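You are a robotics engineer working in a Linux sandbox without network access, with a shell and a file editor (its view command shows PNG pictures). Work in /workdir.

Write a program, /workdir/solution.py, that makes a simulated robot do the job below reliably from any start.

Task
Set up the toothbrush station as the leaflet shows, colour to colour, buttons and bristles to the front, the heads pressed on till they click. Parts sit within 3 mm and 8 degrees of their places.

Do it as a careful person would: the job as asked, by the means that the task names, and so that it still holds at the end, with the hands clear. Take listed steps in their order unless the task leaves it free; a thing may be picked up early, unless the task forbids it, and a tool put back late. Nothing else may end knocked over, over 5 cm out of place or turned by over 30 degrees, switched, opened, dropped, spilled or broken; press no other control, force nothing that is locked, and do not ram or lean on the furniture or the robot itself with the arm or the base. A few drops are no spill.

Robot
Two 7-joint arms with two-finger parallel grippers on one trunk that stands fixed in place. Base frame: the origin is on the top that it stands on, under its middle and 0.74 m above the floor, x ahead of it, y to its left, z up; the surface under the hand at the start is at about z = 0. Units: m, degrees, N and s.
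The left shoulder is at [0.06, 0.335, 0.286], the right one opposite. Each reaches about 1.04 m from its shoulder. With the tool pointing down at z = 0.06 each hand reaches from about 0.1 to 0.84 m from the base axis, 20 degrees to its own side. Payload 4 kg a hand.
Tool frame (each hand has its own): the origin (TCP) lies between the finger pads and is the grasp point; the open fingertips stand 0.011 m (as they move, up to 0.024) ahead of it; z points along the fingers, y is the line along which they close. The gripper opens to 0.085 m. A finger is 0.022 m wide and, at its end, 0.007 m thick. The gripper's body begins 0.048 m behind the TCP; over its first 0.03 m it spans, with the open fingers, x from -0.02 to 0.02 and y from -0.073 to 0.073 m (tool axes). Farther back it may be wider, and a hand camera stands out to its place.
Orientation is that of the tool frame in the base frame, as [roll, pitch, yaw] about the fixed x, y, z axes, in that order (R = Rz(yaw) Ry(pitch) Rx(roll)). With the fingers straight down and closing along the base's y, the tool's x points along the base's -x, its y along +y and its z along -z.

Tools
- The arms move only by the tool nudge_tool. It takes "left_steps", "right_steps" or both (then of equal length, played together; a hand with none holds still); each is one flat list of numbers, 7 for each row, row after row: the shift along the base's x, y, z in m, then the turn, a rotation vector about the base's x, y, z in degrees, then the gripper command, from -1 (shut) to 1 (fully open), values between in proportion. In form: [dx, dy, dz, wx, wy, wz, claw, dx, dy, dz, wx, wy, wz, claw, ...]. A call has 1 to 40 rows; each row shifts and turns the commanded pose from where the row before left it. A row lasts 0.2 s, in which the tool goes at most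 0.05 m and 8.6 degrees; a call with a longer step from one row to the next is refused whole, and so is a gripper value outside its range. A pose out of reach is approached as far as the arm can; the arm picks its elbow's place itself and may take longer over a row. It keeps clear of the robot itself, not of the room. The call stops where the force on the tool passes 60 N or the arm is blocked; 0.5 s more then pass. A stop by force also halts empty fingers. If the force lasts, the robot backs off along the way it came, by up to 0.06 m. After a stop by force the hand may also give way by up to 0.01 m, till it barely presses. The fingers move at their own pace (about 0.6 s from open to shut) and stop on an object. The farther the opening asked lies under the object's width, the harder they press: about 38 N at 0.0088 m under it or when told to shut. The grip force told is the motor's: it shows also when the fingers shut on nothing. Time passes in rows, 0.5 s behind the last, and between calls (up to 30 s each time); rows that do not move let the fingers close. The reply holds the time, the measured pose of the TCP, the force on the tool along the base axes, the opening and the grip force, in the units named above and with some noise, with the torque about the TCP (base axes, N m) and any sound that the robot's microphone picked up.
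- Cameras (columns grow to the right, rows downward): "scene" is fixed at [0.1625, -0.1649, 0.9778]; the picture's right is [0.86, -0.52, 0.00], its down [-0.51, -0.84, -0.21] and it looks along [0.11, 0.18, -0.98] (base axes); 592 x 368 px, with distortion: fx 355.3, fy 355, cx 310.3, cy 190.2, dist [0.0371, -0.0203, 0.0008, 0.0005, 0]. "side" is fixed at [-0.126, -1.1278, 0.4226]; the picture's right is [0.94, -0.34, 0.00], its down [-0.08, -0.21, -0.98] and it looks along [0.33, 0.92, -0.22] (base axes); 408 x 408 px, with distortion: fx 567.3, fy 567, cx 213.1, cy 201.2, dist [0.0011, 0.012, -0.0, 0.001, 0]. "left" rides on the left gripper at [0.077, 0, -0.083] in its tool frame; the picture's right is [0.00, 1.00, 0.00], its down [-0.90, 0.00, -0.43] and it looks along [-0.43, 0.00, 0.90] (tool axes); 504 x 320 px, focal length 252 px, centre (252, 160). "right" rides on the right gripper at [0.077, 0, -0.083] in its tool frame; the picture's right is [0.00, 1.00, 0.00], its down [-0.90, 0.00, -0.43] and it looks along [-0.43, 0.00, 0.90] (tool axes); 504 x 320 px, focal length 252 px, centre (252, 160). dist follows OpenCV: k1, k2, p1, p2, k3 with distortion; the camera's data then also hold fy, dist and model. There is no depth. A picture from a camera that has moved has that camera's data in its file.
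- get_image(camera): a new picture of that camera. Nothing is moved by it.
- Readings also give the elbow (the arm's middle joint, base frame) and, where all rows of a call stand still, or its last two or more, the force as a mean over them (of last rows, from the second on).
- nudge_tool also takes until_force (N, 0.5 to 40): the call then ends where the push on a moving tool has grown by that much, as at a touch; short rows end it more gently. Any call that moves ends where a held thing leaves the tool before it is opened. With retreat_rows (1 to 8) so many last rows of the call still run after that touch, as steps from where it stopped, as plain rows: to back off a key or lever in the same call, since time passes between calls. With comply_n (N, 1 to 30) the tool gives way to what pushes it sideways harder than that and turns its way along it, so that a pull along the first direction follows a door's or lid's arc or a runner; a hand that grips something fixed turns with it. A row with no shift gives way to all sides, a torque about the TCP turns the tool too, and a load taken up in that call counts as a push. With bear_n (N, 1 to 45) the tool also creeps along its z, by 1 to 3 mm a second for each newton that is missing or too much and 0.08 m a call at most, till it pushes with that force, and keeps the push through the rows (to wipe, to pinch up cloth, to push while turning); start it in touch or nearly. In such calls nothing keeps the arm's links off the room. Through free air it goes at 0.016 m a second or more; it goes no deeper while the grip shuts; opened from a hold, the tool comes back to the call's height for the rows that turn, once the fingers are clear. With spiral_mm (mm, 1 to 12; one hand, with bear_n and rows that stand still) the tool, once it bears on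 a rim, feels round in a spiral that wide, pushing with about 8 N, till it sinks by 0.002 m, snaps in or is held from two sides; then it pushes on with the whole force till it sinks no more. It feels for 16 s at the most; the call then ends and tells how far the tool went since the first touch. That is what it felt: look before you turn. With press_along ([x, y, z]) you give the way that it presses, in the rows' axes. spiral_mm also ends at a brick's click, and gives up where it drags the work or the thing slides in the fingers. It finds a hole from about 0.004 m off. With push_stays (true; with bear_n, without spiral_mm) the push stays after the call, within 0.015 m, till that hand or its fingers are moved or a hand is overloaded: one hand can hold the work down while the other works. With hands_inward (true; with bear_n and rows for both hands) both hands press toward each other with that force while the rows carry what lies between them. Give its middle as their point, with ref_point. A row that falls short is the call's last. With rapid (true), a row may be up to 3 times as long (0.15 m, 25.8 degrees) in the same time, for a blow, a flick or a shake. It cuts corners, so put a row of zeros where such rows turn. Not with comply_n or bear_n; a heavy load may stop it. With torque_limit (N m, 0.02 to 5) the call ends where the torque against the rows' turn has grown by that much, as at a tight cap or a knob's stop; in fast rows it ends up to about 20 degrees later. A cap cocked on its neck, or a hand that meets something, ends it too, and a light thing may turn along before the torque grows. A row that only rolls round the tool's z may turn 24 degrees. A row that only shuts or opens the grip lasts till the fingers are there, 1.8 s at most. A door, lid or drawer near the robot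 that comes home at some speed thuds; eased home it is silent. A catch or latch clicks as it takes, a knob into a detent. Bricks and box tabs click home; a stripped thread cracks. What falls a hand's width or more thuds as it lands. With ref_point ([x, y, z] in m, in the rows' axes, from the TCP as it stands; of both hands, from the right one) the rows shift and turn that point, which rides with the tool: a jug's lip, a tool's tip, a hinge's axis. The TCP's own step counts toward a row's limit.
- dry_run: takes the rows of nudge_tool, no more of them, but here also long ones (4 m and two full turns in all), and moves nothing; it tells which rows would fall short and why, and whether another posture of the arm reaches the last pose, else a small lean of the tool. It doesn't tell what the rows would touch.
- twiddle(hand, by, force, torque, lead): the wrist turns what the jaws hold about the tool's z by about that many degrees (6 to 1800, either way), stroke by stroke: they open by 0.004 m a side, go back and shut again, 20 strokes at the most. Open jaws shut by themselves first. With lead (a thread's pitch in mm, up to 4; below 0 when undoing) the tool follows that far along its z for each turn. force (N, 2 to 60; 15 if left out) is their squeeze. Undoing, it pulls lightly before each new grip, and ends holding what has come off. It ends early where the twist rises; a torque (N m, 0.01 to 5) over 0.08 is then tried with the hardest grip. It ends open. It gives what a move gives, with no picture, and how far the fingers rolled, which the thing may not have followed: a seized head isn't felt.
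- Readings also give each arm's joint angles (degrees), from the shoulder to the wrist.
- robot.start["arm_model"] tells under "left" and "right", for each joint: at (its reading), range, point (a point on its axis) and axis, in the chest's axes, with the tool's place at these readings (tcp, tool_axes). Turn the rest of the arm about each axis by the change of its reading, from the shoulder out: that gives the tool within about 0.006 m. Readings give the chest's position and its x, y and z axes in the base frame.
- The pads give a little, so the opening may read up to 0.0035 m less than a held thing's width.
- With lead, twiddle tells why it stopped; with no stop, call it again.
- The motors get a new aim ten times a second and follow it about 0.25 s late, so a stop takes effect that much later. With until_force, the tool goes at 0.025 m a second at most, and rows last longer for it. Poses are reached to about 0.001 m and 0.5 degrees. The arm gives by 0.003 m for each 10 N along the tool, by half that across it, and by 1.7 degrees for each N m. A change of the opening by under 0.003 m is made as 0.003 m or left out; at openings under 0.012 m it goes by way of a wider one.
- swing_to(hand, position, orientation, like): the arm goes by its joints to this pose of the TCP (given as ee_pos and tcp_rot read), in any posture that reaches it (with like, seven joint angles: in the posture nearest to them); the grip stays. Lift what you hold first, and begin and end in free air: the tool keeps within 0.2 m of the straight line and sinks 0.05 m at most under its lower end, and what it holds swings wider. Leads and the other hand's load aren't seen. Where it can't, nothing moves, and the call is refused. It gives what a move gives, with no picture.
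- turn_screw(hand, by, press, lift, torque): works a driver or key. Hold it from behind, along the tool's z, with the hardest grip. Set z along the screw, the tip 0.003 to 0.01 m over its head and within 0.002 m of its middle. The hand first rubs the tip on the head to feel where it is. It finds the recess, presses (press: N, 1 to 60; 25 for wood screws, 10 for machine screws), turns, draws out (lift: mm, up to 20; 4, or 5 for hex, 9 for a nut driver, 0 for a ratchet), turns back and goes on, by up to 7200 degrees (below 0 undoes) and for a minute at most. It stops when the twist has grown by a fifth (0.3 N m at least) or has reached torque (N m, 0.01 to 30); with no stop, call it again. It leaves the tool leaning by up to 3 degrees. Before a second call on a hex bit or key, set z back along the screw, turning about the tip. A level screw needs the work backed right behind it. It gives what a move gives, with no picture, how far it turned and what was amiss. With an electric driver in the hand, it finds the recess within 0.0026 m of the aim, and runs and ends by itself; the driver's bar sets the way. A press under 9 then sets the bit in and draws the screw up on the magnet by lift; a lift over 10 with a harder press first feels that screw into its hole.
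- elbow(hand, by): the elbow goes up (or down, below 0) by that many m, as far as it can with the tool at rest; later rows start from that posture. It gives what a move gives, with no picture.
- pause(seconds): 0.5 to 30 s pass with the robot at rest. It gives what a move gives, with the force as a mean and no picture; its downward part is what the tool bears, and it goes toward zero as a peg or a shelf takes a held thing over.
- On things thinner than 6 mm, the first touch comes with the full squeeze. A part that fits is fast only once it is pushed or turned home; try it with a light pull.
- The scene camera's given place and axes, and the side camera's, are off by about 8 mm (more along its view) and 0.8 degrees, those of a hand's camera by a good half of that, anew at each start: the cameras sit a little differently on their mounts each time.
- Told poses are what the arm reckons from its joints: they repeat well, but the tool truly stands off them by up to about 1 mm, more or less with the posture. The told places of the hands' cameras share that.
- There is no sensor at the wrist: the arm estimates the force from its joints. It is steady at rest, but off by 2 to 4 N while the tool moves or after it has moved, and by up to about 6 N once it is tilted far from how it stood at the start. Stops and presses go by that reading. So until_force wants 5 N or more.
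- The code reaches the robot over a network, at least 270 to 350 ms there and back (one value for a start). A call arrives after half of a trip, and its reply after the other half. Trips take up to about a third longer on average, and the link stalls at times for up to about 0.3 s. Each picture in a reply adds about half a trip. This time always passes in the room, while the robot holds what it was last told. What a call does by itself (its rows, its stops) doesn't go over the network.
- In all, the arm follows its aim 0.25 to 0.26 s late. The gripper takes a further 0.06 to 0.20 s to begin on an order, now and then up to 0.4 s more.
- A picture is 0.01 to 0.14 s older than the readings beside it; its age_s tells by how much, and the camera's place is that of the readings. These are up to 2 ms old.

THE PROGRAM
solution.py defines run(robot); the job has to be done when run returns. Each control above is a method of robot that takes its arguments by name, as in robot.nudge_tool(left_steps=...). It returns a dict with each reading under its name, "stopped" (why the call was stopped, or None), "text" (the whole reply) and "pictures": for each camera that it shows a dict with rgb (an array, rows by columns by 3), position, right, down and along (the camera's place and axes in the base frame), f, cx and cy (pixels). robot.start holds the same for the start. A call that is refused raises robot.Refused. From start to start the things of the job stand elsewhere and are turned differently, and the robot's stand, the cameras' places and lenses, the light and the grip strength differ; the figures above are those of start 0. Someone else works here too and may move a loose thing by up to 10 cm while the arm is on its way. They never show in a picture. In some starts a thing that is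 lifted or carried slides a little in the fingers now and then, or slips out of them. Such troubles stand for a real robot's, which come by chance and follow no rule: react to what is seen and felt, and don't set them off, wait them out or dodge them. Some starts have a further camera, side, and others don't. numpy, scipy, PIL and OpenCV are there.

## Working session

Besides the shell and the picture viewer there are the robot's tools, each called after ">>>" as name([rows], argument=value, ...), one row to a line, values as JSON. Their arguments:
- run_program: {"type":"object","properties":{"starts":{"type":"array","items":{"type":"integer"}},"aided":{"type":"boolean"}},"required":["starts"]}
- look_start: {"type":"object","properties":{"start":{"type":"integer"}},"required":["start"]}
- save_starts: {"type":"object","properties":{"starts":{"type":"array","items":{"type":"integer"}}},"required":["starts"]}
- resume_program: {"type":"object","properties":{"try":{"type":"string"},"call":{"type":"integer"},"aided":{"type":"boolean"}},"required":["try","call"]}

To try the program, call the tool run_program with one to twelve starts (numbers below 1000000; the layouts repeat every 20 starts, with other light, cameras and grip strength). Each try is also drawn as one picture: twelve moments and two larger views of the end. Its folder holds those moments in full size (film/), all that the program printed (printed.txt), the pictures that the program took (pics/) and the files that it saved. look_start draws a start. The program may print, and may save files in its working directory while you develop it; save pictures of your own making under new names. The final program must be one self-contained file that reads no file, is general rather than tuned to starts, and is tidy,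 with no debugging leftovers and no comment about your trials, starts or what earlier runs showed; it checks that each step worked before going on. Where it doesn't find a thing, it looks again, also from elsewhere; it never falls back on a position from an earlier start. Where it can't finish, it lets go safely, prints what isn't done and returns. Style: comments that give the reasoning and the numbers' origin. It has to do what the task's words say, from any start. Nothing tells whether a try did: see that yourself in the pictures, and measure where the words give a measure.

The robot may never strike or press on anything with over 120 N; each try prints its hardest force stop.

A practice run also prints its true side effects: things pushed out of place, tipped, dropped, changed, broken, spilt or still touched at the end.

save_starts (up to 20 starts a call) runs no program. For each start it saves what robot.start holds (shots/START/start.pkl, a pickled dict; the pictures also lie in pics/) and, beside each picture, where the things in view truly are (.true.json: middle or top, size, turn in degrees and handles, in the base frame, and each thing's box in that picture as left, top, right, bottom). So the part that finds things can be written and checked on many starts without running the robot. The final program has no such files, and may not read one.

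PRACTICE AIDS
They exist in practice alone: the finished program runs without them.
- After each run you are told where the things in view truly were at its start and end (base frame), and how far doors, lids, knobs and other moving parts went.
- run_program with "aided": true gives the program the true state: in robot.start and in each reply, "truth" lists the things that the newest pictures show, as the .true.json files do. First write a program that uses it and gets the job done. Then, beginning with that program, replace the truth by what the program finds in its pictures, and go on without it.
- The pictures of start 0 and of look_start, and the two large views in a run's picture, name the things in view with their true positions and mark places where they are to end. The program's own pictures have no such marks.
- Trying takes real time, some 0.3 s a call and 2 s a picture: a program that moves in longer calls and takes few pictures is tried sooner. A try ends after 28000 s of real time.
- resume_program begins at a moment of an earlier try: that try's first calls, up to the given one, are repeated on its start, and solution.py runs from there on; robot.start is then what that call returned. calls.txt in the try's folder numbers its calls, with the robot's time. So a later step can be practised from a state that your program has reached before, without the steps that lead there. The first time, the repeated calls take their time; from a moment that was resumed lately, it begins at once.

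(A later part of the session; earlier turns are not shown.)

```bash
cd /workdir && cat src/e_plan.py
```

```text
# ---------------------------------------------------------------------------------------------
# Planning: routes, viewpoints and grasps
# ---------------------------------------------------------------------------------------------
class Room:
    """The scene as one hand meets it.  The other arm is parked beyond 0.26 m on its own side."""

    def __init__(self, scene, hand, without=()):
        self.hand, self.relief = hand, scene.relief(without)
        heights = self.relief.heights.copy()
        heights[:, self.relief.y * hand.side < -0.26] = TALL
        self.close, roomy = Relief(heights).widened(0.002), Relief(heights.copy())
        roomy.add_block(pillar(*hand.shoulder[:2], FOOT_ZONE, TALL))
        self.upper, self.near = roomy.widened(0.002), roomy.widened(0.006)
        self.wide = Relief(np.maximum(Relief(heights * (heights < TALL)).widened(0.012).heights, self.upper.heights))

    def gap(self, poses, opening):
        """How far the gripper could sink from these poses.  The fingers may pass things at 2 mm, and
        their last 20 mm may enter the zone round the foot; the rest is less exactly known and keeps 6 mm."""
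        points = finger_points(opening)
        tips = points[:, 2] > fingertip(opening) - 0.02
        return np.min([self.close.gap(poses, points[tips]), self.upper.gap(poses, points[~tips]),
                       self.near.gap(poses, BODY_POINTS) - 0.005], axis=0)

    def crowding(self, poses, opening):
        """A cost for poses that pass things more closely than they have to."""
        return (0.3 * (self.near.gap(poses, finger_points(opening)) < -0.002) +
                0.3 * (self.wide.gap(poses, BODY_POINTS) < 0.008))

    def route(self, target):
        """Straight up, across by way of one point, and straight down; None if there is no such way.
        A load is carried low, so that it would not fall far."""
        hand = self.hand
        points = np.vstack([finger_points(hand.jaws)[::3], BODY_POINTS] + ([] if hand.load is None else [hand.load]))
        start = hand.over(hand.pose, 0.008)
        a, b = hand.coordinates(start), hand.coordinates(target)
        x, y, share = combinations(spaced(-0.15, 0.15, 0.05), spaced(-0.15, 0.15, 0.075), (0, 0.5, 1))
        detours = a + np.outer(share, b - a)
        detours[:, :2] = (a + b)[:2] / 2 + np.c_[x, y * max(1, abs(b - a)[1] / 0.3)]
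        for vias in ([(a + b)[None] / 2] if hand.load is None else []) + [np.vstack([(a + b) / 2, detours])]:
            ways = np.concatenate([np.linspace(a, vias, 14, axis=1), np.linspace(vias, b, 14, axis=1)], axis=1)
            ways[..., 2] = 0
            poses = tool_pose(ways)
            lowest = (0.03 if hand.load is None else 0.01) - self.wide.gap(poses, points).min(axis=1)
            length = np.linalg.norm(np.diff(ways[..., :2], axis=1), axis=2).sum(axis=1)
            for extra in (0, 0.06, 0.14):  # near its shoulder the arm reaches better when higher
                height = np.maximum(lowest, min(a[2], b[2])) + extra
                heights = np.linspace(np.maximum(a[2], height), np.maximum(b[2], height), 28, axis=1)
                strain = self.hand.strain(raised(poses, heights))[:, 1:].max(axis=1)
                cost = np.where((strain < 1.15) & (height < 0.45), length + 4 * height + 0.05 * strain, np.inf)
                best = cost.argmin()
                if np.isfinite(cost[best]):
                    corners = [0, 27] if best == 0 else [0, 13, 27]
                    path = [*raised(poses[best, corners], heights[best, corners]), target]
                    return path if np.allclose(start[:2, 3], hand.pose[:2, 3]) else [start] + path
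        return None

    def viewpoints(self, point, distance, spots, taken, front=None, floor=0.0):
        """Tool poses to look at a point from, the best first.  Good ones are close, see the spots at a
        slant, unhidden and against plain ground, and differ from the directions already taken."""
        far, lean, bearing, yaw = combinations((1, 1.2, 1.45), (0, 15, 30, 45), range(0, 360, 45), range(0, 360, 20))
        far, lean, bearing, yaw = (a[(lean > 0) | (bearing == 0)] for a in (far, lean, np.radians(bearing), yaw))
        poses = looking_at(point, far * distance, lean * np.cos(bearing), lean * np.sin(bearing), yaw)
        strain = self.hand.strain(poses)
        usable = (strain < 0.7) & (poses[:, 2, 3] > floor) & (poses[:, 0, 3] > 0.1)  # in front of the arm's foot
        points = np.vstack([finger_points(FULL_OPENING)[::3], finger_points(0.03)[::3], BODY_POINTS])
        usable[usable] = self.wide.gap(poses[usable], points) > 0.025
        if not usable.any():
            return []
        poses = poses[usable]
        eyes = carry(poses, CAMERA_PLACE[None])
        rays = unit(eyes - spots)[:, :, None]
        before, behind = (spots[:, None] + rays * span[:, None] for span in (spaced(0.012, 0.2, 0.004), spaced(-0.3, -0.02, 0.01)))
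        hidden = (self.relief.height(before) > before[..., 2]).any(axis=2).mean(axis=1)
        busy = ((self.relief.height(behind) > behind[..., 2]) & (behind[..., 2] > 0.02)).any(axis=2).mean(axis=1)
        way = unit(eyes[:, 0] - point)
        slant = 45 if np.ptp(spots[:, 2]) > 0.04 else 30
        swing = abs(self.hand.coordinates(poses)[:, 5] - self.hand.coordinates(self.hand.pose)[5])
        cost = ((far - 1 + lean / 120 + 0.4 * strain)[usable] + 2 * hidden + 0.4 * busy + swing / 700 +
                ((angle_between(way, UP) - slant) / 30) ** 2)
        for other in taken:
            cost += 1.5 * ramp(-angle_between(way, other), -55, 0) / len(taken) ** 0.5
        if front is not None:
            cost += 0.8 * ramp(-way @ front, -0.5, 0)
        return poses[np.argsort(cost)[:12]]


class Move:
    """Take a part at pick, with the jaws opened so far, and put it down at rest.  grip is the tool's
    pose in the part's frame; stop is how far over rest the fingers make it stay."""

    def __init__(self, hand, hold, opening, pick, grip, cost):
        self.hand, self.hold, self.opening, self.pick, self.grip, self.cost = hand, hold, opening, pick, grip, cost
        self.rest, self.stop, self.final = None, 0.0, False
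        self.release = round(hold.width + 0.009, 4)


class Planner:
    STEEPEST = 60  # lean of the tool beyond which its wrist comes too near the table

    def __init__(self, scene, hands, part):
        self.scene, self.part = scene, part
        self.rooms = {hand: Room(scene, hand, without=[part]) for hand in hands}

    def picks(self, hand, hold, final):
        """All ways for this hand to take the part by this hold."""
        part, room, tip = self.part, self.rooms[hand], fingertip(hold.width)
        tilts = [t for t in range(-180, 180, 5) if not final or part.reversible or abs(t) <= part.most_lean]
        azimuth, tilt, centre, bite, shift = combinations(hold.azimuths, tilts, hold.centres, part.bites, part.shifts)
        axes = hold.axes @ turn_z(azimuth) @ turn(np.outer(tilt, [0, 1, 0])) @ DOWN
        poses = part.pose @ frame(np.outer(centre, hold.axes[:, 2]), axes) @ frame(np.c_[shift, 0 * shift, bite - tip])
        cost = hold.cost + 20 * abs(shift) - bite
        usable = (lean_of(poses) <= self.STEEPEST) & (abs(poses[:, 2, 1]) < 0.55) & (room.hand.strain(poses) < 1)
        poses, cost = poses[usable], cost[usable]
        if len(poses) == 0:
            return []
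        crowded, shut, moves = Room(self.scene, hand), room.gap(poses, hold.width), []
        for play, extra in ((0.018, 0.0), (0.010, 0.5)):
            # The tool goes down as far as it can; what counts is how much the pads then cover.
            opening = round(hold.width + play, 4)
            lift = np.clip(0.0012 - np.minimum(shut, crowded.close.gap(poses, finger_points(opening)) + 0.0005), 0, None)
            picks = raised(poses, lift)
            grips = np.linalg.inv(part.pose) @ picks
            x, y, z = np.moveaxis(carry(np.linalg.inv(grips), hold.line), -1, 0)
            covered = 0.001 * np.sum((abs(x) < PAD_HALF_WIDTH - 0.002) & (abs(y) < 0.002) &
                                     (z < tip - 0.0005) & (z > tip - PAD_LENGTH + 0.002), axis=1)
            usable = covered >= 0.55 * part.grip
            if part.keep_off is not None:
                x, _, z = np.moveaxis(carry(np.linalg.inv(grips), part.keep_off), -1, 0)
                usable &= ~np.any((abs(x) < PAD_HALF_WIDTH) & (z < tip), axis=1)
            usable[usable] = crowded.gap(picks[usable], opening) > 0
            picks, grips = picks[usable], grips[usable]
            lever = np.linalg.norm((picks[:, :3, 3] + 0.015 * picks[:, :3, 2] - part.pose[:3, 3])[:, :2], axis=1)
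            total = ((cost + 2 * np.clip(1 - covered / part.grip, 0, 1))[usable] + extra + 5 * lever +
                     self.effort(room, picks, opening))
            # Grasps like one that failed (to about 25 degrees and 30 mm) cost more, and like two are out.
            failed = sum(np.exp(-np.sum((picks - pick)[:, :3] ** 2 * [2.5, 2.5, 2.5, 1000], axis=(1, 2)))
                         for pick in part.bad_picks)
            total += np.where(failed < 1.05, failed, np.inf)
            moves += [Move(hand, hold, opening, *each) for each in zip(picks, grips, total) if np.isfinite(each[2])]
        return moves

    def effort(self, room, poses, opening):
        """The cost of working at these poses, which are reached and left vertically."""
        strain = np.maximum(room.hand.strain(poses), room.hand.strain(raised(poses, 0.05)))
        return np.where(strain < 1, (lean_of(poses) / 45) ** 2 + 0.5 * strain + room.crowding(poses, opening), np.inf)

    def put_costs(self, move, rests, final):
        """For each of these poses of the held part: the cost of putting it there, and how far over it
        the fingers stop."""
        room, poses = self.rooms[move.hand], rests @ move.grip
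        cost, stop = np.full(len(poses), np.inf), np.zeros(len(poses))
        usable = (lean_of(poses) <= (self.part.most_lean + 0.5 if final else self.STEEPEST)) & (room.hand.strain(poses) < 1)
        if usable.any():
            poses = poses[usable]
            gap = np.minimum(room.gap(poses, move.release), room.close.gap(poses, finger_points(move.hold.width)))
            stop[usable] = np.clip(-gap, 0, None)
            swing = abs(move.hand.coordinates(poses)[:, 5] - move.hand.coordinates(move.pick)[5])
            cost[usable] = self.effort(room, raised(poses, stop[usable]), move.release) + swing / 600
        return np.where(stop <= self.part.slack + 0.0005, cost + 50 * stop, np.inf), stop

    def seats(self):
        part = self.part
        spin, flip = combinations(range(0, 360, 15) if part.round else [0], (0, 180) if part.reversible else [0])
        return self.scene.goal(part) @ frame([0, 0, 0], turn_z(spin) @ turn(np.outer(flip, [1, 0, 0])))

    def free_rests(self, axes):
        """Poses on free spots of the board with these axes, turned about the vertical, and a cost for
        being near other things or the edge."""
        scene, part = self.scene, self.part
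        free = abs(scene.relief(without=[part]).heights - BOARD_TOP) < 0.001
        room = Relief(cv2.distanceTransform(free.astype(np.uint8), cv2.DIST_L2, 5) * Relief.CELL)
        x, y, yaw = combinations(spaced(-0.1, 0.1, 0.025), spaced(-0.3, 0.3, 0.025), range(0, 360, 30))
        rests = scene.board @ frame(np.c_[x, y, 0 * x + BOARD_TOP + part.underside(axes)], turn_z(yaw) @ axes)
        space = room.height(carry(rests, part.hull[::2])).min(axis=1)
        cost = 1.5 * ramp(-space, -0.05, -0.012) + np.linalg.norm(rests[:, :2, 3] - part.pose[:2, 3], axis=1)
        best = np.argsort(np.where(space > 0.012, cost, np.inf))[:min(400, np.sum(space > 0.012))]
        return rests[best], cost[best]

    def direct(self, active):
        """The cheapest move that takes the part to its seat, or None."""
        moves = [move for hand in self.rooms for hold in self.part.holds if hold.final
                 for move in self.picks(hand, hold, True)]
        seats, best, least = self.seats(), None, np.inf
        for move in moves:
            move.cost += 0.15 * (move.hand is not active)
        for move in sorted(moves, key=lambda move: move.cost)[:400]:
            if move.cost >= least:
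                break
            cost, stop = self.put_costs(move, seats, True)
            i = cost.argmin()
            if move.cost + cost[i] < least:
                best, least = move, move.cost + cost[i]
                move.rest, move.stop, move.final = seats[i], stop[i], True
        return best

    def aside(self, moves, lying):
        """Moves that stand the part up, or lay it down, on a free spot; the cheapest first."""
        part, options = self.part, []
        if lying:
            axis = part.pose[:3, 2]
            ways = [turn(unit(upright_turn(axis) + 1e-9) * (90 - angle_between(axis, UP))) @ part.pose[:3, :3]]
        else:
            ways = [np.eye(3)] + [turn([180, 0, 0])] * part.reversible
        for axes in ways:
            rests, crowding = self.free_rests(axes)
            leans = [lean_of(axes @ move.grip[:3, :3]) for move in moves]
            order = np.argsort([move.cost + (lean / 45) ** 2 for move, lean in zip(moves, leans)])
            unlike = {}  # of grips with the same attitude only the cheapest
            for i in order:
                if leans[i] <= self.STEEPEST:
                    unlike.setdefault((moves[i].hand, *moves[i].grip[:3, :3].round(2).ravel()), moves[i])
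            for move in list(unlike.values())[:16]:
                cost, stop = self.put_costs(move, rests, False)
                options += [(move.cost + c, move, rest, s) for c, rest, s in zip(cost + crowding, rests, stop) if c < np.inf]
        return sorted(options, key=lambda option: option[0])

    def way_out(self, move):
        """Where the hand can put down what it holds, as it now hangs: (pose, stop) or (None, None)."""
        rests, crowding = self.free_rests(self.part.pose[:3, :3])
        cost, stop = self.put_costs(move, rests, False)
        best = np.argmin(cost + crowding) if np.isfinite(cost).any() else None
        return (None, None) if best is None else (rests[best], stop[best])

    def plan(self, active, depth=2):
        """The next move toward the seat: there at once, else upright onto a free spot, else laid out
        where it can be taken better.  The latter two only if there is a way on from there."""
        move, part = self.direct(active), self.part
        if move or depth == 0:
            return move
        moves = [move for hand in self.rooms for hold in part.holds for move in self.picks(hand, hold, False)]
        start = part.pose
        for lying in (False, True)[:depth]:
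            tried = []
            for _, move, rest, stop in self.aside(moves, lying) if moves else []:
                if len(tried) < 8 and all(np.sum((rest - other) ** 2 * [1, 1, 1, 200]) > 1 for other in tried):
                    tried.append(rest)
                    part.pose = rest
                    onward = self.plan(move.hand, int(lying))
                    part.pose = start
                    if onward:
                        move.rest, move.stop = rest, stop
                        return move
        return None
```

```bash
cd /workdir && cat src/f_job.py
```

```text
# ---------------------------------------------------------------------------------------------
# The job
# ---------------------------------------------------------------------------------------------
class Setback(Exception):
    """A step did not work.  The part is looked for anew and tried again."""


class Missed(Setback):
    """The fingers closed on nothing."""


class Job:
    MOST_TRIES = 12  # for each part; it takes two to four if nothing goes wrong

    def __init__(self, robot):
        self.hands = [Hand(robot, 'left'), Hand(robot, 'right')]
        self.scene = Scene()
        self.active = None  # the one hand that is away from its park

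    # ----- getting about -----
    def use(self, hand):
        if hand is not self.active:
            self.park()
        self.active = hand

    def park(self):
        hand = self.active
        if hand is not None:
            path = [hand.park] if self.scene.station is None else Room(self.scene, hand).route(hand.park)
            if path is None or not hand.move(*path):
                hand.swing_to_park()
        self.active = None

    def travel(self, hand, target, without=()):
        self.use(hand)
        path = Room(self.scene, hand, without).route(target)
        return path is not None and hand.move(*path)

    def back_off(self, part):
        """Straight up, until the fingers are over the part, or over anything if it is lost."""
        hand = self.active
        top = 0.2 if part.pose is None else carry(part.pose, part.hull)[:, 2].max()
        lowest = carry(hand.pose, finger_points(hand.jaws))[:, 2].min()
        hand.move(hand.over(hand.pose, max(0.0, top + 0.015 - lowest)), step=0.02)

    # ----- looking -----
    def calibrate(self, hand, guess, turns):
        """Seen from four sides, the station's frames tell its place and the camera's mount apart."""
        self.use(hand)
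        bearing = np.degrees(np.arctan2(*(guess[:2] - hand.shoulder[:2])[::-1]))
        views = []
        for shift, distance, twist in zip((0.07, 0, -0.07, 0), (0.27, 0.29, 0.30, 0.29), turns):
            point = [guess[0], guess[1] + shift * hand.side, STATION_TOP]
            hand.move(looking_at(point, distance, yaw=180 + bearing + twist * hand.side))
            views.append(hand.picture())
        matches = [match_station(view, guess, 0.024, 0.001, (-4, -2, 0, 2, 4)) for view in views]
        good = [(view, station) for view, (score, station) in zip(views, matches) if score > 0.5]
        if len(good) < 3:
            return None, views
        hand.white = np.median([station_white(*pair) for pair in good], axis=0)
        station, count = fit_station(*zip(*good), calibrate=True)
        return station if count > 150 else None, views  # of 108 edge points in each picture

    def survey(self, hand, x=0.25, lean=-15):
        """Two pictures from over all things, which together show this hand's half of the table."""
        self.use(hand)
        views = []
        for y in (0.28, 0.05):
            hand.move(looking_at([x, y * hand.side, 0], 0.43, lean_y=lean))
            views.append(hand.picture())
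        return views

    def get_bearings(self):
        """Find the station, calibrate both cameras on it and find the parts; False without a station."""
        views, stations = [], []
        for hand in self.hands:
            hand.swing_to_park()
        for hand in self.hands[::-1]:
            for x, lean, turns in ((0.25, -15, (135, 45, -45, -135)), (0.35, -25, (110, 20, -70, -140)),
                                   (0.2, 0, (140, 70, -20, -110))):
                overview = self.survey(hand, x, lean)
                guess = stations[0] if stations else max(
                    (match_station(view, np.array([0.3, 0, 0]), 0.2, 0.004, range(-30, 31, 6)) for view in overview),
                    key=lambda match: match[0])[1]
                station, close = self.calibrate(hand, guess, turns)
                if station is not None:
                    break
            else:
                return False
            stations.append(station)
            views += overview + close[::2]
        self.scene.set_station(np.mean(stations, axis=0))
        self.hands[0].wall = self.scene.wall
        for part in self.scene.parts:
            part.pose = Finder(self.scene, part, views).search()
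            if part.stand is not None and part.pose is not None and part.pose[2, 2] > 0.95:
                self.scene.stands.append(part.stand + part.pose[:3, 3] * [1, 1, 0])
        return True

    def look(self, point, distance, taken, part=None):
        """Two pictures of a point, from other directions than those taken (which it adds to).  They are
        to show the part; without one they are taken from over all things, known or not."""
        spots, front, floor = point[None], None, 0.21
        if part is not None:
            spots = carry(part.pose, np.outer(spaced(-0.5, 0.9, 0.3), UP) * part.hull[:, 2].max())
            front, floor = None if part.round else -part.pose[:3, 0], 0.0
        near = self.hands[0] if point[1] > 0 else self.hands[1]
        hands = [self.active or near] if abs(point[1]) < 0.16 else []
        views = []
        for hand in hands + [near]:
            for _ in range(2 - len(views)):
                seeing = Room(self.scene, hand, [part]).viewpoints(point, distance, spots, taken, None if views else front, floor)
                if any(self.travel(hand, pose) for pose in seeing[:4]):
                    hand.set_jaws(FULL_OPENING)
                    views.append(hand.picture())
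                    taken.append(unit(views[-1].eye - point))
        return views

    def look_closely(self, part, taken):
        """The part's pose in two close pictures of where it is thought to be, else None."""
        part.last_seen = part.pose[:3, 3]
        part.views = self.look(part.last_seen, 0.19 + 0.7 * part.hull[:, 2].max(), taken, part)
        return Finder(self.scene, part, part.views).find([part.pose]) if part.views else None

    def notice_changes(self, views, but):
        """Other parts may have been moved; they are in the way where they are now."""
        for part in self.scene.parts:
            if part is not but and not part.done and not part.on_shaft:
                finder = Finder(self.scene, part, views)
                if part.pose is None or finder.gone(part.pose):
                    found = finder.search()
                    if found is not None and finder.rate(found[None])[2][0] > 1.3:  # it shows in both
                        part.pose = found

    def search(self, part, around):
        """Look for a lost part in ever wider circles, from over all things."""
        x, y = self.scene.station[:2]
        places = [around[:2], around[:2]] + [(x + dx, y + dy) for dx in (-0.08, 0.1, -0.17) for dy in (0.2, 0, -0.2, 0.4, -0.4)]
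        taken = []
        for number, place in enumerate(places[:2] + sorted(places[2:], key=lambda p: np.linalg.norm(p - around[:2]))):
            views = self.look(np.r_[place, 0.02], 0.33, taken if number < 2 else [])
            pose = Finder(self.scene, part, views).search() if views else None
            if pose is not None:
                return pose
        return None

    def locate(self, part):
        """Bring the part's pose up to date; False if it is nowhere to be seen."""
        taken = []
        for _ in range(5):
            if part.pose is None:
                part.pose, taken = self.search(part, part.last_seen), []
            if part.pose is None:
                return False
            part.pose = self.look_closely(part, taken)
            self.notice_changes(part.views, but=part)
            if part.pose is not None and len(part.views) > 1 and np.linalg.norm(part.pose[:3, 3] - part.last_seen) < 0.03:
                return True
        return False

    def follow_station(self, view):
        """Measure the station again, with this hand in this posture: its errors then cancel."""
        scene, solids = self.scene, self.scene.solids()
        score, guess = match_station(view, scene.station, 0.006, 0.001, (-2, 0, 2), solids)
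        if score < 0.25:
            far_score, far_guess = match_station(view, scene.station, 0.11, 0.003, range(-20, 21, 4), solids)
            if far_score > max(0.4, 2 * score):
                score, guess = match_station(view, far_guess, 0.004, 0.001, (-2, 0, 2), solids)
        if score > 0.1:
            station, count = fit_station([view], [guess], False, solids)
            if count >= 25:
                scene.set_station(station)

    def review(self):
        """Look the station over: it may have been shifted, and what stood in it may be gone."""
        views = self.look(np.r_[self.scene.station[:2], 0.06], 0.36, [])
        for view in views:
            self.follow_station(view)
        for part in self.scene.parts:
            if part.done and part.socketed:
                part.done = not Finder(self.scene, part, views).gone(self.scene.goal(part))
            elif part.done and not part.rests_on.done:
                part.done, part.on_shaft = False, True

    # ----- judging -----
    def offset(self, part, pose):
        return np.linalg.inv(self.scene.goal(part)) @ pose

    def on_its_axis(self, part, pose):
        offset = self.offset(part, pose)
        return np.linalg.norm(offset[:2, 3]) < 0.005 and abs(offset[2, 3]) < 0.014 and offset[2, 2] > 0.98

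    def in_place(self, part):
        """Socket, hole and shaft centre a part and a socket squares it, so what is left to see is that
        it is all the way down (to half a head's click) and faces the front."""
        offset = self.offset(part, part.pose)
        return self.on_its_axis(part, part.pose) and offset[2, 3] < Head.proud / 2 and (part.round or offset[0, 0] > 0.93)

    # ----- handling -----
    def grasp(self, part, move):
        hand = move.hand
        self.use(hand)
        hand.set_jaws(move.opening)
        lowest = carry(move.pick, finger_points(move.opening))[:, 2].min()
        height = carry(part.pose, part.hull)[:, 2].max() + 0.02 - lowest
        if not self.travel(hand, hand.over(move.pick, height)):
            part.bad_picks.append(move.pick)
            raise Setback('the hand did not get over it')
        if not part.on_shaft:  # the last look is by the hand that takes it, as late as can be
            view = hand.picture()
            if Finder(self.scene, part, [view]).gone(part.pose, 0.3):
                part.bad_picks.append(move.pick)
                raise Setback('it is no longer where it was')
            pose = Finder(self.scene, part, part.views + [view] * 2).refine(part.pose, SHIFTED, rounds=6)
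            part.pose, move.pick = pose, frame(pose[:3, 3] - part.pose[:3, 3]) @ move.pick
        touched = hand.feel(move.pick, 8, step=0.004)
        if touched and hand.miss(move.pick) < 0.003:  # the fingertips are on the ground
            move.pick = raised(move.pick, hand.pose[2, 3] - move.pick[2, 3] + 0.001)
        elif touched:
            part.bad_picks.append(move.pick)
            raise Setback('the fingers met something on the way down')
        if not hand.trim(move.pick):
            part.bad_picks.append(move.pick)
            raise Setback('the arm fell short')
        hand.set_jaws(move.hold.width - 0.01)  # 9 mm under the width gives the full squeeze
        held = hand.holding()
        if not held or abs(hand.opening - move.hold.width) > (0.003 if move.final else 0.006):
            hand.set_jaws(move.opening)
            part.bad_picks.append(move.pick)
            raise Setback('it sat wrongly between the fingers') if held else Missed('the fingers closed on nothing')
        # The pads centre and square the part; in their plane it stays as it lay.
        error = np.linalg.inv(move.grip) @ np.linalg.inv(part.pose) @ hand.pose
        roll = Rotation.from_matrix(error[:3, :3]).as_rotvec(degrees=True)
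        move.grip = move.grip @ frame(error[:3, 3] * [1, 0, 1], turn(roll * [0, 1, 0]))
        hand.load, hand.clicked = carry(np.linalg.inv(move.grip), part.skin[::7]), False

    def check_hold(self, part, move):
        """Keep the held part's pose up to date; a Setback if it has left the fingers."""
        hand = move.hand
        part.pose = hand.pose @ np.linalg.inv(move.grip)
        part.last_seen = part.pose[:3, 3]
        if not hand.holding():
            over_seat = np.linalg.norm(self.offset(part, part.pose)[:2, 3]) < 0.012
            part.pose = raised(self.scene.goal(part), part.proud) if over_seat else None
            part.on_shaft, hand.load = over_seat and not part.socketed, None
            hand.set_jaws(move.release)
            raise Setback('it slipped out of the fingers')

    def release(self, part, move):
        part.pose = move.hand.pose @ np.linalg.inv(move.grip)
        move.hand.load = None
        move.hand.set_jaws(move.release)
        self.back_off(part)

    def carry_over(self, part, move, height):
        arrived = self.travel(move.hand, move.hand.over(move.rest @ move.grip, height), without=[part])
        self.check_hold(part, move)
        return arrived

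    def set_down(self, part, move):
        """Onto a free spot, until it is borne."""
        if self.carry_over(part, move, move.stop + 0.012):
            move.hand.feel(raised(move.rest @ move.grip, -0.008), 6, step=0.0015)
            self.check_hold(part, move)
            self.release(part, move)
            return True
        return False

    def put_away(self, part, move, start):
        """Get rid of a part that can't go on: onto a free spot, else back, else just down."""
        rest, stop = Planner(self.scene, [move.hand], part).way_out(move)
        for move.rest, move.stop in ([] if rest is None else [(rest, stop)]) + [(start, 0.0)]:
            if self.set_down(part, move):
                return
        move.hand.feel(raised(move.hand.pose, -0.3), 6, step=0.004)
        self.release(part, move)

    def aim(self, part, move):
        """Hold the part just over its seat, as the station is seen from there; False if it can't be."""
        hand, scene = move.hand, self.scene
        for _ in range(3):
            if not self.carry_over(part, move, part.entry + 0.02):
                return False
            before, relative = move.rest, np.linalg.inv(scene.frame) @ move.rest
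            self.follow_station(hand.picture())
            move.rest = scene.frame @ relative
            if np.linalg.norm(move.rest[:3, 3] - before[:3, 3]) < 0.005:
                lower_end = np.linalg.inv(move.rest @ move.grip) @ raised(move.rest, -part.underside(move.rest))[:, 3]
                hand.trim(raised(move.rest @ move.grip, part.entry + 0.005), lower_end[:3])
                self.check_hold(part, move)
                return True
        return False

    def insert(self, part, move):
        """Lower the part past the socket's rim or the shaft's tip; False if it would not go."""
        hand = move.hand
        rim = (part.entry + max(move.stop, part.proud)) / 2  # a touch higher than this is on the rim
        for spiral in (5, 10):
            if not self.aim(part, move):
                return False
            place = move.rest @ move.grip
            touched = hand.feel(raised(place, -0.009), 7)
            self.check_hold(part, move)
            if not touched:  # there is nothing under it
                return False
            if hand.pose[2, 3] - place[2, 3] > rim:
                hand.nudge([hand.pose] * 2, bear_n=10, spiral_mm=spiral, press_along=[0, 0, -1])
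                self.check_hold(part, move)
            if hand.pose[2, 3] - place[2, 3] < rim:
                return True
        return False

    def press(self, part, move):
        """Press a head till it clicks.  That takes up to 45 N, under which the arm gives by 14 mm."""
        hand = move.hand
        if not hand.clicked:
            hand.feel(raised(move.rest @ move.grip, -0.025), 38)
        if not hand.clicked and hand.holding():
            hand.nudge([hand.pose] * 10, bear_n=45, press_along=[0, 0, -1])
        part.pressed = True

    def finish(self, part, move):
        """Let go of a part in its seat.  A ring that was held on its shaft is captive, and a head that
        clicked is home.  The rest get a look."""
        if isinstance(part, Head):
            self.press(part, move)
        self.release(part, move)
        part.pose = self.scene.goal(part)
        part.done = isinstance(part, Ring) or (isinstance(part, Head) and move.hand.clicked)
        part.on_shaft = not part.socketed

    def bring(self, part):
        """Take a part to its seat, or a step on the way there."""
        move, start = Planner(self.scene, self.hands, part).plan(self.active), part.pose
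        if move is None:
            part.tries, part.bad_picks = part.tries + 2, []
            raise Setback('there is no room for the fingers')
        self.grasp(part, move)
        if not (self.insert if move.final else self.set_down)(part, move):
            part.bad_picks.append(move.pick)
            self.put_away(part, move, start)
            self.review()
            raise Setback('it did not get there')
        if move.final:
            self.finish(part, move)

    def try_shaft(self, part):
        """A ring hardly shows on a handle of its colour, nor a white head over the station, but the
        fingers feel them.  A head is never lifted from there, for it may take the handle along."""
        goal = self.scene.goal(part)
        part.pose = raised(goal, part.proud)
        seen = self.look_closely(part, []) if isinstance(part, Head) else None
        if seen is not None and self.on_its_axis(part, seen):
            yaw = np.degrees(np.arctan2(seen[1, 0], seen[0, 0]))
            part.pose = frame(np.r_[goal[:2, 3], seen[2, 3]], turn_z(yaw))
            part.done = part.pressed and self.in_place(part)
        if not part.done:
            move = Planner(self.scene, self.hands, part).direct(self.active)
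            if move is None:
                part.bad_picks = []
                raise Setback('there is no room for the fingers')
            try:
                self.grasp(part, move)
            except Missed:
                part.pose, part.on_shaft, part.pressed, part.last_seen = None, False, False, goal[:3, 3]
                raise
            if not part.round:  # bristles to the front
                move.hand.move(raised(move.rest @ move.grip, part.pose[2, 3] - goal[2, 3]))
            self.finish(part, move)

    def advance(self, part):
        """One look at a part and, unless it is in its place, one move."""
        if not part.on_shaft:
            if not self.locate(part):
                part.tries += 3  # the search has been long
                part.on_shaft = not part.socketed
                raise Setback('it was not to be seen')
            part.done = part.socketed and self.in_place(part)
            part.on_shaft = not part.socketed and self.on_its_axis(part, part.pose)
        if part.on_shaft:
            self.try_shaft(part)
        elif not part.done:
            self.bring(part)

    def next_part(self):
        """The first in the leaflet's order that can be worked on, or None."""
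        return next((part for part in self.scene.parts if not part.done and part.tries < self.MOST_TRIES
                     and (part.socketed or part.rests_on.done)), None)

    def run(self):
        """Returns what is not done."""
        if not self.get_bearings():
            return ['the station was not found']
        while self.next_part():
            for part in iter(self.next_part, None):
                part.tries += 1
                try:
                    self.advance(part)
                except Setback as setback:
                    print(f'{part.name}: {setback}')
                    if self.active is not None:
                        self.back_off(part)
            self.review()
        return [part.name for part in self.scene.parts if not part.done]


def run(robot):
    job = Job(robot)
    missing = job.run()
    job.park()
    print('Not done: ' + ', '.join(missing) if missing else 'The station is set up.')
```

```bash
cd /workdir && cat src/c_view.py && cat dev/dbg.py
```

```text
# ---------------------------------------------------------------------------------------------
# Pictures
# ---------------------------------------------------------------------------------------------
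def chroma(rgb, white):
    """log(R/G) and log(G/B) against white, which shade hardly changes.  The cameras bleach
    highlights, which the inner logarithm undoes; the 12 calms the noise in the dark."""
    level = np.log(-np.log(1 - np.minimum(rgb * white[1] / white + 12, 270) / 280))
    return level[..., :2] - level[..., 1:]


def oddness(rgb, white):
    """How much each pixel stands out from its surroundings.  A median over twice a head's width
    keeps the borders between large areas and wipes out all that is slim."""
    around = cv2.medianBlur(rgb.astype(np.uint8), 45).astype(np.float32)
    tint = np.linalg.norm(chroma(rgb, white) - chroma(around, white), axis=-1)
    return ramp(np.hypot(tint, 0.4 * np.log((rgb[..., 1] + 12) / (around[..., 1] + 12))), 0.08, 0.25)


def colour_evidence(rgb, white, colour):
    """How surely each pixel has this colour, from 0 to 1.  The chromas are: board (-0.3, 0.3),
    wood (0.1, 0.2) to (0.45, 0.6), blue (-0.6, -0.85), pink (0.9, -0.3), orange (1.05, 1.0),
    yellow (0.3, 1.6), bristles and sand (-0.35, -0.2).  Each ramp is centred about halfway to the
    neighbouring colour."""
    if colour == 'hole':  # darker than its neighbourhood
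        level = rgb.max(axis=2) + 5
        return 1 - cv2.GaussianBlur(level, (0, 0), 1) / cv2.GaussianBlur(cv2.dilate(level, np.ones((13, 13))), (0, 0), 2)
    red, warm = np.moveaxis(chroma(rgb, white), -1, 0)
    lit = ramp(rgb[..., 1] / white[1], 0.12, 0.25)
    if colour == 'blue':
        return ramp(-warm, 0.15, 0.55) * ramp(-red, -0.3, -0.1)
    if colour == 'pink':
        return ramp(red - warm, 0.2, 0.8) * ramp(red, 0.15, 0.4) * ramp(-warm, -0.3, -0.1)
    if colour == 'orange':
        return ramp(red, 0.48, 0.8) * ramp(warm, 0.2, 0.45) * ramp(red - 0.45 * warm, 0, 0.25)
    if colour == 'yellow':
        return ramp(warm - red, 0.25, 0.55) * ramp(warm, 0.65, 1.0)
    if colour == 'cyan':
        cyan = ramp(-red, 0.05, 0.2) * ramp(-warm, -0.12, 0.02) * ramp(warm, -0.6, -0.4) * lit
        return cyan * oddness(rgb, white) * ramp(-rgb[..., 0], -225, -205)  # overexposed white looks cool, too
    # A head is 'pale': in shade it takes on the wood's tint, but it is slim, and neither green nor gaudy.
    pale = ramp(np.hypot(red + 0.31, warm - 0.29), 0.12, 0.26) * ramp(-np.hypot(red - 0.05, warm - 0.1), -0.6, -0.45)
    return cv2.morphologyEx((pale * oddness(rgb, white)).astype(np.float32), cv2.MORPH_OPEN, np.ones((3, 3)))


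class View:
    """A picture of a hand camera.  What is hidden, or black in shade, counts as unknown (NaN)."""

    def __init__(self, hand, picture):
        self.hand, self.tool, self.opening = hand, hand.pose, hand.opening
        self.rgb = cv2.GaussianBlur(np.asarray(picture['rgb'], np.float32), (0, 0), 0.6)
        axes = np.array([picture['right'], picture['down'], picture['along']]).T
        self.told = frame(picture['position'], Rotation.from_matrix(axes).as_matrix())
        self.focal = picture['f']
        self.centre = np.array([picture['cx'], picture['cy']]) - 0.5

    def camera(self, mount=None):
        mount = self.hand.mount if mount is None else mount
        return self.told @ frame(mount[:3], turn(np.degrees(mount[3:])))

    @property
    def eye(self):
        return self.camera()[:3, 3]

    def pixels(self, local):
        return local[..., :2] / np.maximum(local[..., 2:], 1e-3) * self.focal + self.centre

    def project(self, points, mount=None):
        camera = self.camera(mount)
        return self.pixels((points - camera[:3, 3]) @ camera[:3, :3])

    def rays(self, pixels):
        return np.c_[(pixels - self.centre) / self.focal, np.ones(len(pixels))] @ self.camera()[:3, :3].T

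    def hidden(self, solids, margin=2):
        """The pixels behind the fingers and behind these convex sets of points."""
        fingers = [carry(self.tool, np.vstack([box_corners(x, y, [z]) for x, y, z in block]))
                   for block in finger_blocks(self.opening)]
        mask = np.zeros(self.rgb.shape[:2], np.uint8)
        for points in fingers + list(solids):
            corners = np.clip(self.project(points), -3000, 3000).round().astype(np.int32)
            cv2.fillConvexPoly(mask, cv2.convexHull(corners), 1)
        return cv2.dilate(mask, np.ones((2 * margin + 1,) * 2, np.uint8)) > 0

    def evidence(self, colour, solids=()):
        found = colour_evidence(self.rgb, self.hand.white, colour).astype(np.float32)
        black = cv2.erode(self.rgb.max(axis=2), np.ones((3, 3))) < 14
        found[self.hidden(solids) | (black & (colour != 'hole'))] = np.nan
        return found


def sample(image, pixels):
    """Bilinear values at an (n x m x 2) array of pixels; NaN outside of the picture."""
    pixels = np.clip(pixels, -9, 9999).astype(np.float32)
    return np.vstack([cv2.remap(image, part, None, cv2.INTER_LINEAR, borderValue=(np.nan,) * 4)
                      for part in np.array_split(pixels, len(pixels) // 30000 + 1)])


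# ---------------------------------------------------------------------------------------------
# The station.  Its frame: origin on the table under its middle, -x to the front.
# ---------------------------------------------------------------------------------------------
BOARD_TOP, SOCKET_FLOOR, STATION_TOP = 0.009, 0.017, 0.033
SOCKETS = {'blue': 0.068, 'orange': 0.016, 'pink': -0.036}  # y of each colour's socket
TIMER_HOLE = -0.083
FRAME_HALF = np.array([0.0166, 0.0186])  # outer edge of the 4 mm wide coloured frames
FRAME_TINTS = np.array([[-0.35, -0.94], [0.8, 0.6], [0.97, -0.24]])  # the directions of their chromas


def frame_edges(count):
    """Points on the outer edges of the three coloured frames, and their outward normals."""
    along = np.linspace(-0.75, 0.75, count)
    places = [(side, t) for side in (-1, 1) for t in along] + [(t, side) for side in (-1, 1) for t in along]
    normals = np.c_[np.trunc(places), np.zeros(4 * count)]
    points = [np.c_[places * FRAME_HALF + [0, y], np.full(4 * count, STATION_TOP)] for y in SOCKETS.values()]
    return np.array(points), np.array([normals] * 3)


def station_pose(x, y, yaw):
    return frame(np.stack(np.broadcast_arrays(x, y, 0.0), axis=-1), turn_z(yaw))


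def match_station(view, guess, reach, step, yaws, solids=()):
    """Search a grid round the guess (x, y, yaw) for the three frames.  Each is judged against the
    white beside it, so that the camera's colour cast need not be known yet."""
    points, normals = frame_edges(2)
    tints = chroma(view.rgb, view.hand.white)
    white = ramp(-np.linalg.norm(tints, axis=-1), -0.55, -0.4) * ramp(view.rgb[..., 1] / view.hand.white[1], 0.2, 0.4)
    image = np.dstack([tints, white]).astype(np.float32)
    image[view.hidden(solids)] = np.nan
    x, y = combinations(*[spaced(-reach, reach, step)] * 2)
    best = (0.0, guess)
    for yaw in guess[2] + np.array(yaws, float):
        poses, match = station_pose(guess[0] + x, guess[1] + y, yaw), 0
        for tint, p, n in zip(FRAME_TINTS, points, normals):
            inside, outside = (sample(image, view.project(carry(poses, p + way * n))) for way in (-0.002, 0.004))
            change = (inside - outside)[..., :2]
            along, off = change @ tint, abs(change @ [tint[1], -tint[0]])
            match += np.nan_to_num(ramp(along - off, 0.1, 0.5) * outside[..., 2]).mean(axis=1) / len(FRAME_TINTS)
        i = match.argmax()
        if match[i] > best[0]:
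            best = (match[i], np.array([guess[0] + x[i], guess[1] + y[i], yaw]))
    return best


def measure_edges(view, station, solids=()):
    """Find the frames' outer edges within 3 pixels of where this station pose puts them.
    Returns the model points that were found, their pixels and the edge normals in the picture."""
    points, normals = (a.reshape(-1, 3) for a in frame_edges(9))
    pose = station_pose(*station)
    at, outside, beside = (view.project(carry(pose, points + 0.001 * shift))
                           for shift in (0, normals, np.cross(normals, UP)))
    across = (beside - at)[:, ::-1] * [1, -1]
    across *= (np.sign(np.sum(across * (outside - at), axis=1)) / np.linalg.norm(across, axis=1))[:, None]
    level = view.rgb / view.hand.white
    whiteness = (level.min(axis=2) - 0.7 * level.max(axis=2)).astype(np.float32)  # any colour is low
    whiteness[view.hidden(solids)] = np.nan
    offsets = np.arange(-3.75, 3.8, 0.25)
    profile = sample(whiteness, at[:, None] + offsets[:, None] * across[:, None])
    rise, offsets = np.nan_to_num(profile[:, 6:] - profile[:, :-6]), offsets[3:-3]
    peak = rise.max(axis=1, keepdims=True)
    weight = np.clip(rise - 0.6 * peak, 0, None) * (abs(offsets - offsets[rise.argmax(axis=1), None]) < 1.6)
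    shift = weight @ offsets / (weight.sum(axis=1) + 1e-9)
    found = (peak[:, 0] > 0.07) & np.isfinite(profile).all(axis=1)
    return points[found], (at + shift[:, None] * across)[found], across[found]


def fit_station(views, guesses, calibrate, solids=()):
    """The station's (x, y, yaw) from the frames' edges, and with calibrate also the mount of
    the camera.  Blur moves every edge outward alike, which is one more unknown."""
    hand = views[0].hand
    unknowns = np.r_[np.mean(guesses, axis=0), 0.0, hand.mount if calibrate else []]
    for _ in range(3):
        edges = [measure_edges(view, guess, solids) for view, guess in zip(views, guesses)]

        def residuals(u):
            mount = u[4:] if calibrate else hand.mount
            errors = [np.sum((view.project(carry(station_pose(*u[:3]), points), mount) - at) * across, axis=1) + u[3]
                      for view, (points, at, across) in zip(views, edges)]
            # Mounts are told to about 4 mm and 0.45 degrees; that counts as 0.3 pixels.
            return np.concatenate(errors + [u[3:4], 0.3 * mount / ([0.004] * 3 + [0.008] * 3)])

        scale = np.array([1e-3, 1e-3, 0.3, 1] + [1e-3] * 6)[:len(unknowns)]
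        unknowns = least_squares(residuals, unknowns, loss='soft_l1', f_scale=0.4, x_scale=scale).x
        guesses = [unknowns[:3]] * len(views)
        if calibrate:
            hand.mount = unknowns[4:]
    return unknowns[:3], int(np.sum(abs(residuals(unknowns)[:-7]) < 0.7))


def station_white(view, station):
    points, normals = (a.reshape(-1, 3) for a in frame_edges(5))
    around = carry(station_pose(*station), points + 0.006 * normals)
    return np.nanmedian(sample(view.rgb, view.project(around)[None])[0], axis=0)




# ======================= development wrapper (never in the final file) =======================
import pickle, time, traceback
CFG = {}
#CFG#
_log = open('log.txt', 'w', buffering=1); _T = {}; _S = dict(n=0, clock=0, pics=0, t0=time.time()); _keep = []
def _f(a, k=1e3, d=1): return '[' + ' '.join(f'{v:.{d}f}' for v in np.ravel(a) * k) + ']'
def L(*a): print(f"{_S['n']}|{_S['clock']:.0f}s", *a, file=_log)
_USUAL = ('force on the tool changed by as much',)
_K = {}
def _moved(truth):
    rep = _S.get('rep')
    for t in truth:
        c = np.array(t.get('centre', t.get('top', [0, 0, 0]))); old = _K.setdefault(t['name'], [])
        d = min([np.linalg.norm(c - o) for o in old], default=0)
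        if d > .002 or not old: old.append(c)
        if d > .002 and rep and min(np.linalg.norm(c[:2] - rep[h + '_ee_pos'][:2]) for h in ('left', 'right')) > .0 and not (_S.get('held') and _S['held'] in t['name']): L('  ~moved', t['name'], _f(c, 1e3, 0), f"by {d * 1e3:.0f} t{t.get('tilt')}")
class _Robot:
    def __init__(s, r): s.r, s.start, s.Refused = r, r.start, r.Refused; _T['t'] = r.start.get('truth', []); _moved(_T['t'])
    def __getattr__(s, name):
        def call(**k):
            try: rep = getattr(s.r, name)(**k)
            except s.r.Refused as e: L('!! REFUSED', name, e); raise
            _S['n'] += 1; _S['clock'] = rep.get('clock', _S['clock']) or _S['clock']; _S['pics'] += name == 'get_image'
            if rep.get('truth'): _T['t'] = rep['truth']; _moved(rep['truth'])
            if _S['clock'] > CFG.get('limit', 1700): raise RuntimeError('time limit')
            txt = rep.get('text', '')
            odd = [l for l in txt.splitlines() if any(w in l for w in ('leant', 'blocked', 'heard', 'out of reach', 'left the tool', 'spiral', 'felt', 'sank', 'short', 'itself'))]
            if rep.get('stopped') and not any(u in rep['stopped'] for u in _USUAL): odd.append('STOP ' + rep['stopped'])
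            if odd and name != 'elbow': L('!' if 'heard: snap' not in odd[0] else ' ', name, ' / '.join(dict.fromkeys(odd))[:260])
            if 'left_elbow' in rep and name != 'get_image':
                _S['elbow'] = max(_S.get('elbow', 0), rep['left_elbow'][1]); _S['rep'] = rep
            if name == 'elbow': _S['el'] = _S.get('el', 0) + 1
            if CFG.get('verbose') and name != 'get_image':
                h = k.get('hand') or ('left' if 'left_steps' in k else 'right')
                L('   ', name, h[0], _f(rep[h + '_ee_pos'], 1e3, 0), _f(rep[h + '_joint angles'], 1, 0), _f(rep[h + '_force'], 1, 0))
            return rep
        return call
def _truth(part, pose):
    n = 'sonic brush head' if isinstance(part, Head) else 'sand timer' if isinstance(part, Timer) else part.name.replace(' ', ' brush ')
    ts = [t for t in _T['t'] if t['name'] == n]
    if pose is None or not ts: return ''
    c = pose[:3, 3] - pose[:3, 0] * .0035 * isinstance(part, Head)
    t = min(ts, key=lambda t: np.linalg.norm(t['centre'] - c))
    return f" err{_f(c - t['centre'])} true t{t['tilt']} y{t['yaw']}"
def _p(part, pose=None):
    pose = part.pose if pose is None else pose
    if pose is None: return 'None'
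    return f"{_f(pose[:3, 3], 1e3, 0)} t{angle_between(pose[:3, 2], UP):.0f}" + ('' if part.round else f" y{np.degrees(np.arctan2(pose[1, 0], pose[0, 0])):.0f}") + _truth(part, pose)
def _nm(p): return p.name.replace('head for the ', 'HEAD ')
def _wrap(cls, name, after=None, before=None):
    old = getattr(cls, name)
    def new(s, *a, **k):
        if before: before(s, *a, **k)
        r = old(s, *a, **k)
        if after: after(s, r, *a, **k)
        return r
    setattr(cls, name, new)
def _find(s, r, starts):
    q = s.rate(r[None], .002) if r is not None else None
    L('find', _nm(s.part), s.views[0].hand.name[0], _p(s.part, r) if r is not None else 'None', f'c{q[1][0]:.2f} v{q[2][0]:.1f}' if q else '')
def _plan(s, m, active, depth=2):
    if depth == 2:
        if m is None: L('! plan None')
        else: L('plan', f"{m.hand.name[0]} hold{s.part.holds.index(m.hold)} {'final' if m.final else 'ASIDE ' + _f(m.rest[:3, 3], 1e3, 0) + ' t%.0f' % angle_between(m.rest[:3, 2], UP)} lean {lean_of(m.pick):.0f}>{lean_of(m.rest @ m.grip):.0f} yaw {m.hand.coordinates(m.pick)[5]:.0f} cost {getattr(m, 'total', m.cost):.1f} stop {m.stop * 1e3:.0f}")
def _load0(s, view):
    if 'cur' not in _S: return
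    part, move = _S['cur']
    if CFG.get('keep'): _keep.append(dict(kind='load', part=part.name, view=_pack(view), grip=move.grip.copy(), truth=_T['t'], station=s.scene.station.copy(), poses=[p.pose for p in s.scene.parts], stands=s.scene.stands, board=s.scene.board))
def _pack(v): return dict(rgb=v.raw, told=v.told, tool=v.tool, opening=v.opening, focal=v.focal, centre=v.centre, mount=v.hand.mount, white=v.hand.white, hand=v.hand.name)
def _load(s, r, view):
    part, move = _S.get('cur', (None, None))
    if part is None or move.hand.load is None: L('station', _f(s.scene.station[:2]), f'{s.scene.station[2]:.1f}')
    else: L('load', _p(part, move.hand.pose @ np.linalg.inv(move.grip)), 'S', _f(s.scene.station[:2]), f'{s.scene.station[2]:.1f}')
def _ins(s, r, part, move): L('insert' if r else '! insert FAILED', 'off', _f(move.hand.pose[:3, 3] - (move.rest @ move.grip)[:3, 3]), 'F', _f(_S['rep'][move.hand.name + '_force'], 1, 0))
def _prs(s, r, part, move): L('press', 'off', _f(move.hand.pose[:3, 3] - (move.rest @ move.grip)[:3, 3]), 'F', _f(_S['rep'][move.hand.name + '_force'], 1, 0))
def _bear(s, r):
    L('bearings', r, s.scene.station, *[_f(h.mount) + _f(h.white, 1, 0) for h in s.hands])
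    for p in s.scene.parts: L('  first', _nm(p), _p(p))
def _fnd0(s, starts):
    if CFG.get('keep'): _keep.append(dict(kind='find', part=s.part.name, views=[_pack(v) for v in s.views], starts=starts, truth=_T['t'], station=_S['job'].scene.station.copy(), poses=[p.pose for p in _S['job'].scene.parts], stands=_S['job'].scene.stands, board=_S['job'].scene.board))
_wrap(View, '__init__', lambda s, r, hand, pic: setattr(s, 'raw', np.asarray(pic['rgb'])))
_wrap(Finder, 'find', _find, _fnd0); _wrap(Planner, 'plan', _plan); _wrap(Job, 'follow_station', _load, _load0); _wrap(Job, 'insert', _ins, lambda s, part, move: _S.update(cur=(part, move))); _wrap(Job, 'press', _prs)
_wrap(Job, 'get_bearings', _bear); _wrap(Job, '__init__', lambda s, r, robot: _S.update(job=s))
_wrap(Job, 'grasp', lambda s, r, part, move: L('grasp', f'w{move.hand.opening * 1e3:.1f} F{move.hand.squeeze:.0f}', _p(part)))
_wrap(Job, 'grasp', lambda s, r, part, move: _S.update(held='head' if isinstance(part, Head) else 'timer' if isinstance(part, Timer) else part.name.replace(' ', ' brush ')))
_wrap(Job, 'search', lambda s, r, part, around: L('! search', _nm(part), _p(part, r) if r is not None else None))
_wrap(Job, 'try_shaft', lambda s, r, part: L('! try_shaft', _nm(part), part.done), lambda s, part: L('! try_shaft begins', _nm(part)))
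_wrap(Job, 'review', lambda s, r: L('review', ''.join('01'[bool(p.done)] for p in s.scene.parts)))
_wrap(Room, 'route', lambda s, r, target: r is None and L('! no route', s.hand.name, _f(s.hand.coordinates(s.hand.pose), 1, 2), _f(s.hand.coordinates(target), 1, 2)))
_wrap(Hand, 'move', lambda s, r, *path, **k: r or L('! move failed', s.name, _f(s.coordinates(s.pose), 1, 2), _f(s.coordinates(path[-1]), 1, 2), _f(_S['rep'][s.name + '_joint angles'], 1, 0)))
_wrap(Setback, '__init__', lambda s, r, why: L('! SETBACK', why))
def _chg0(s, views, but): _S['poses'] = [p.pose for p in s.scene.parts]
def _chg(s, r, views, but):
    for p, q in zip(s.scene.parts, _S['poses']):
        if p.pose is not q and (q is None or np.linalg.norm(p.pose[:3, 3] - q[:3, 3]) > .004): L('! changed', _nm(p), _p(p), 'was', None if q is None else _f(q[:3, 3], 1e3, 0))
_wrap(Job, 'notice_changes', _chg, _chg0)
if CFG.get('drops'):  # own test drops: {part name: share of the way}, by opening the jaws once
    _old_carry = Job.carry_over
    def _carry(s, part, move, height):
        todo = CFG['drops']; key = next((k for k in todo if k in _nm(part) and (('HEAD' in k) == isinstance(part, Head))), None)
        if key:
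            share = todo.pop(key); hand = move.hand; path = Room(s.scene, hand, [part]).route(raised(move.rest @ move.grip, height))
            if share < 0: share = np.random.default_rng(int(abs(hand.mount[0]) * 1e9)+len(todo)).uniform(0, 1)
            q = np.array([hand.coordinates(p) for p in [hand.pose] + path]); d = np.r_[0, np.cumsum(np.linalg.norm(np.diff(q[:, :3], axis=0), axis=1))]
            at = tool_pose([np.interp(share * d[-1], d, c) for c in q.T])
            hand.move(*[p for p, x in zip(path, d[1:]) if x < share * d[-1]], at); j = hand.jaws; hand.set_jaws(move.release + .004); hand.nudge([hand.pose] * 4)
            L('! TEST DROP', _nm(part), f'{share:.2f}', _f(hand.pose[:3, 3], 1e3, 0)); s.check_hold(part, move)
        return _old_carry(s, part, move, height)
    Job.carry_over = _carry
_run = run
def run(robot):
    try: _run(_Robot(robot))
    except Exception: L('!! CRASH', traceback.format_exc()); print('CRASH')
    j = _S['job']
    L('end', f"pics {_S['pics']} elbows {_S.get('el')} max elbow y-wall {_S['elbow'] - (j.scene.wall or 0):.3f} real {time.time() - _S['t0']:.0f}s cpu {time.process_time():.0f}")
    if _keep: pickle.dump(_keep, open('keep.pkl', 'wb'))
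```

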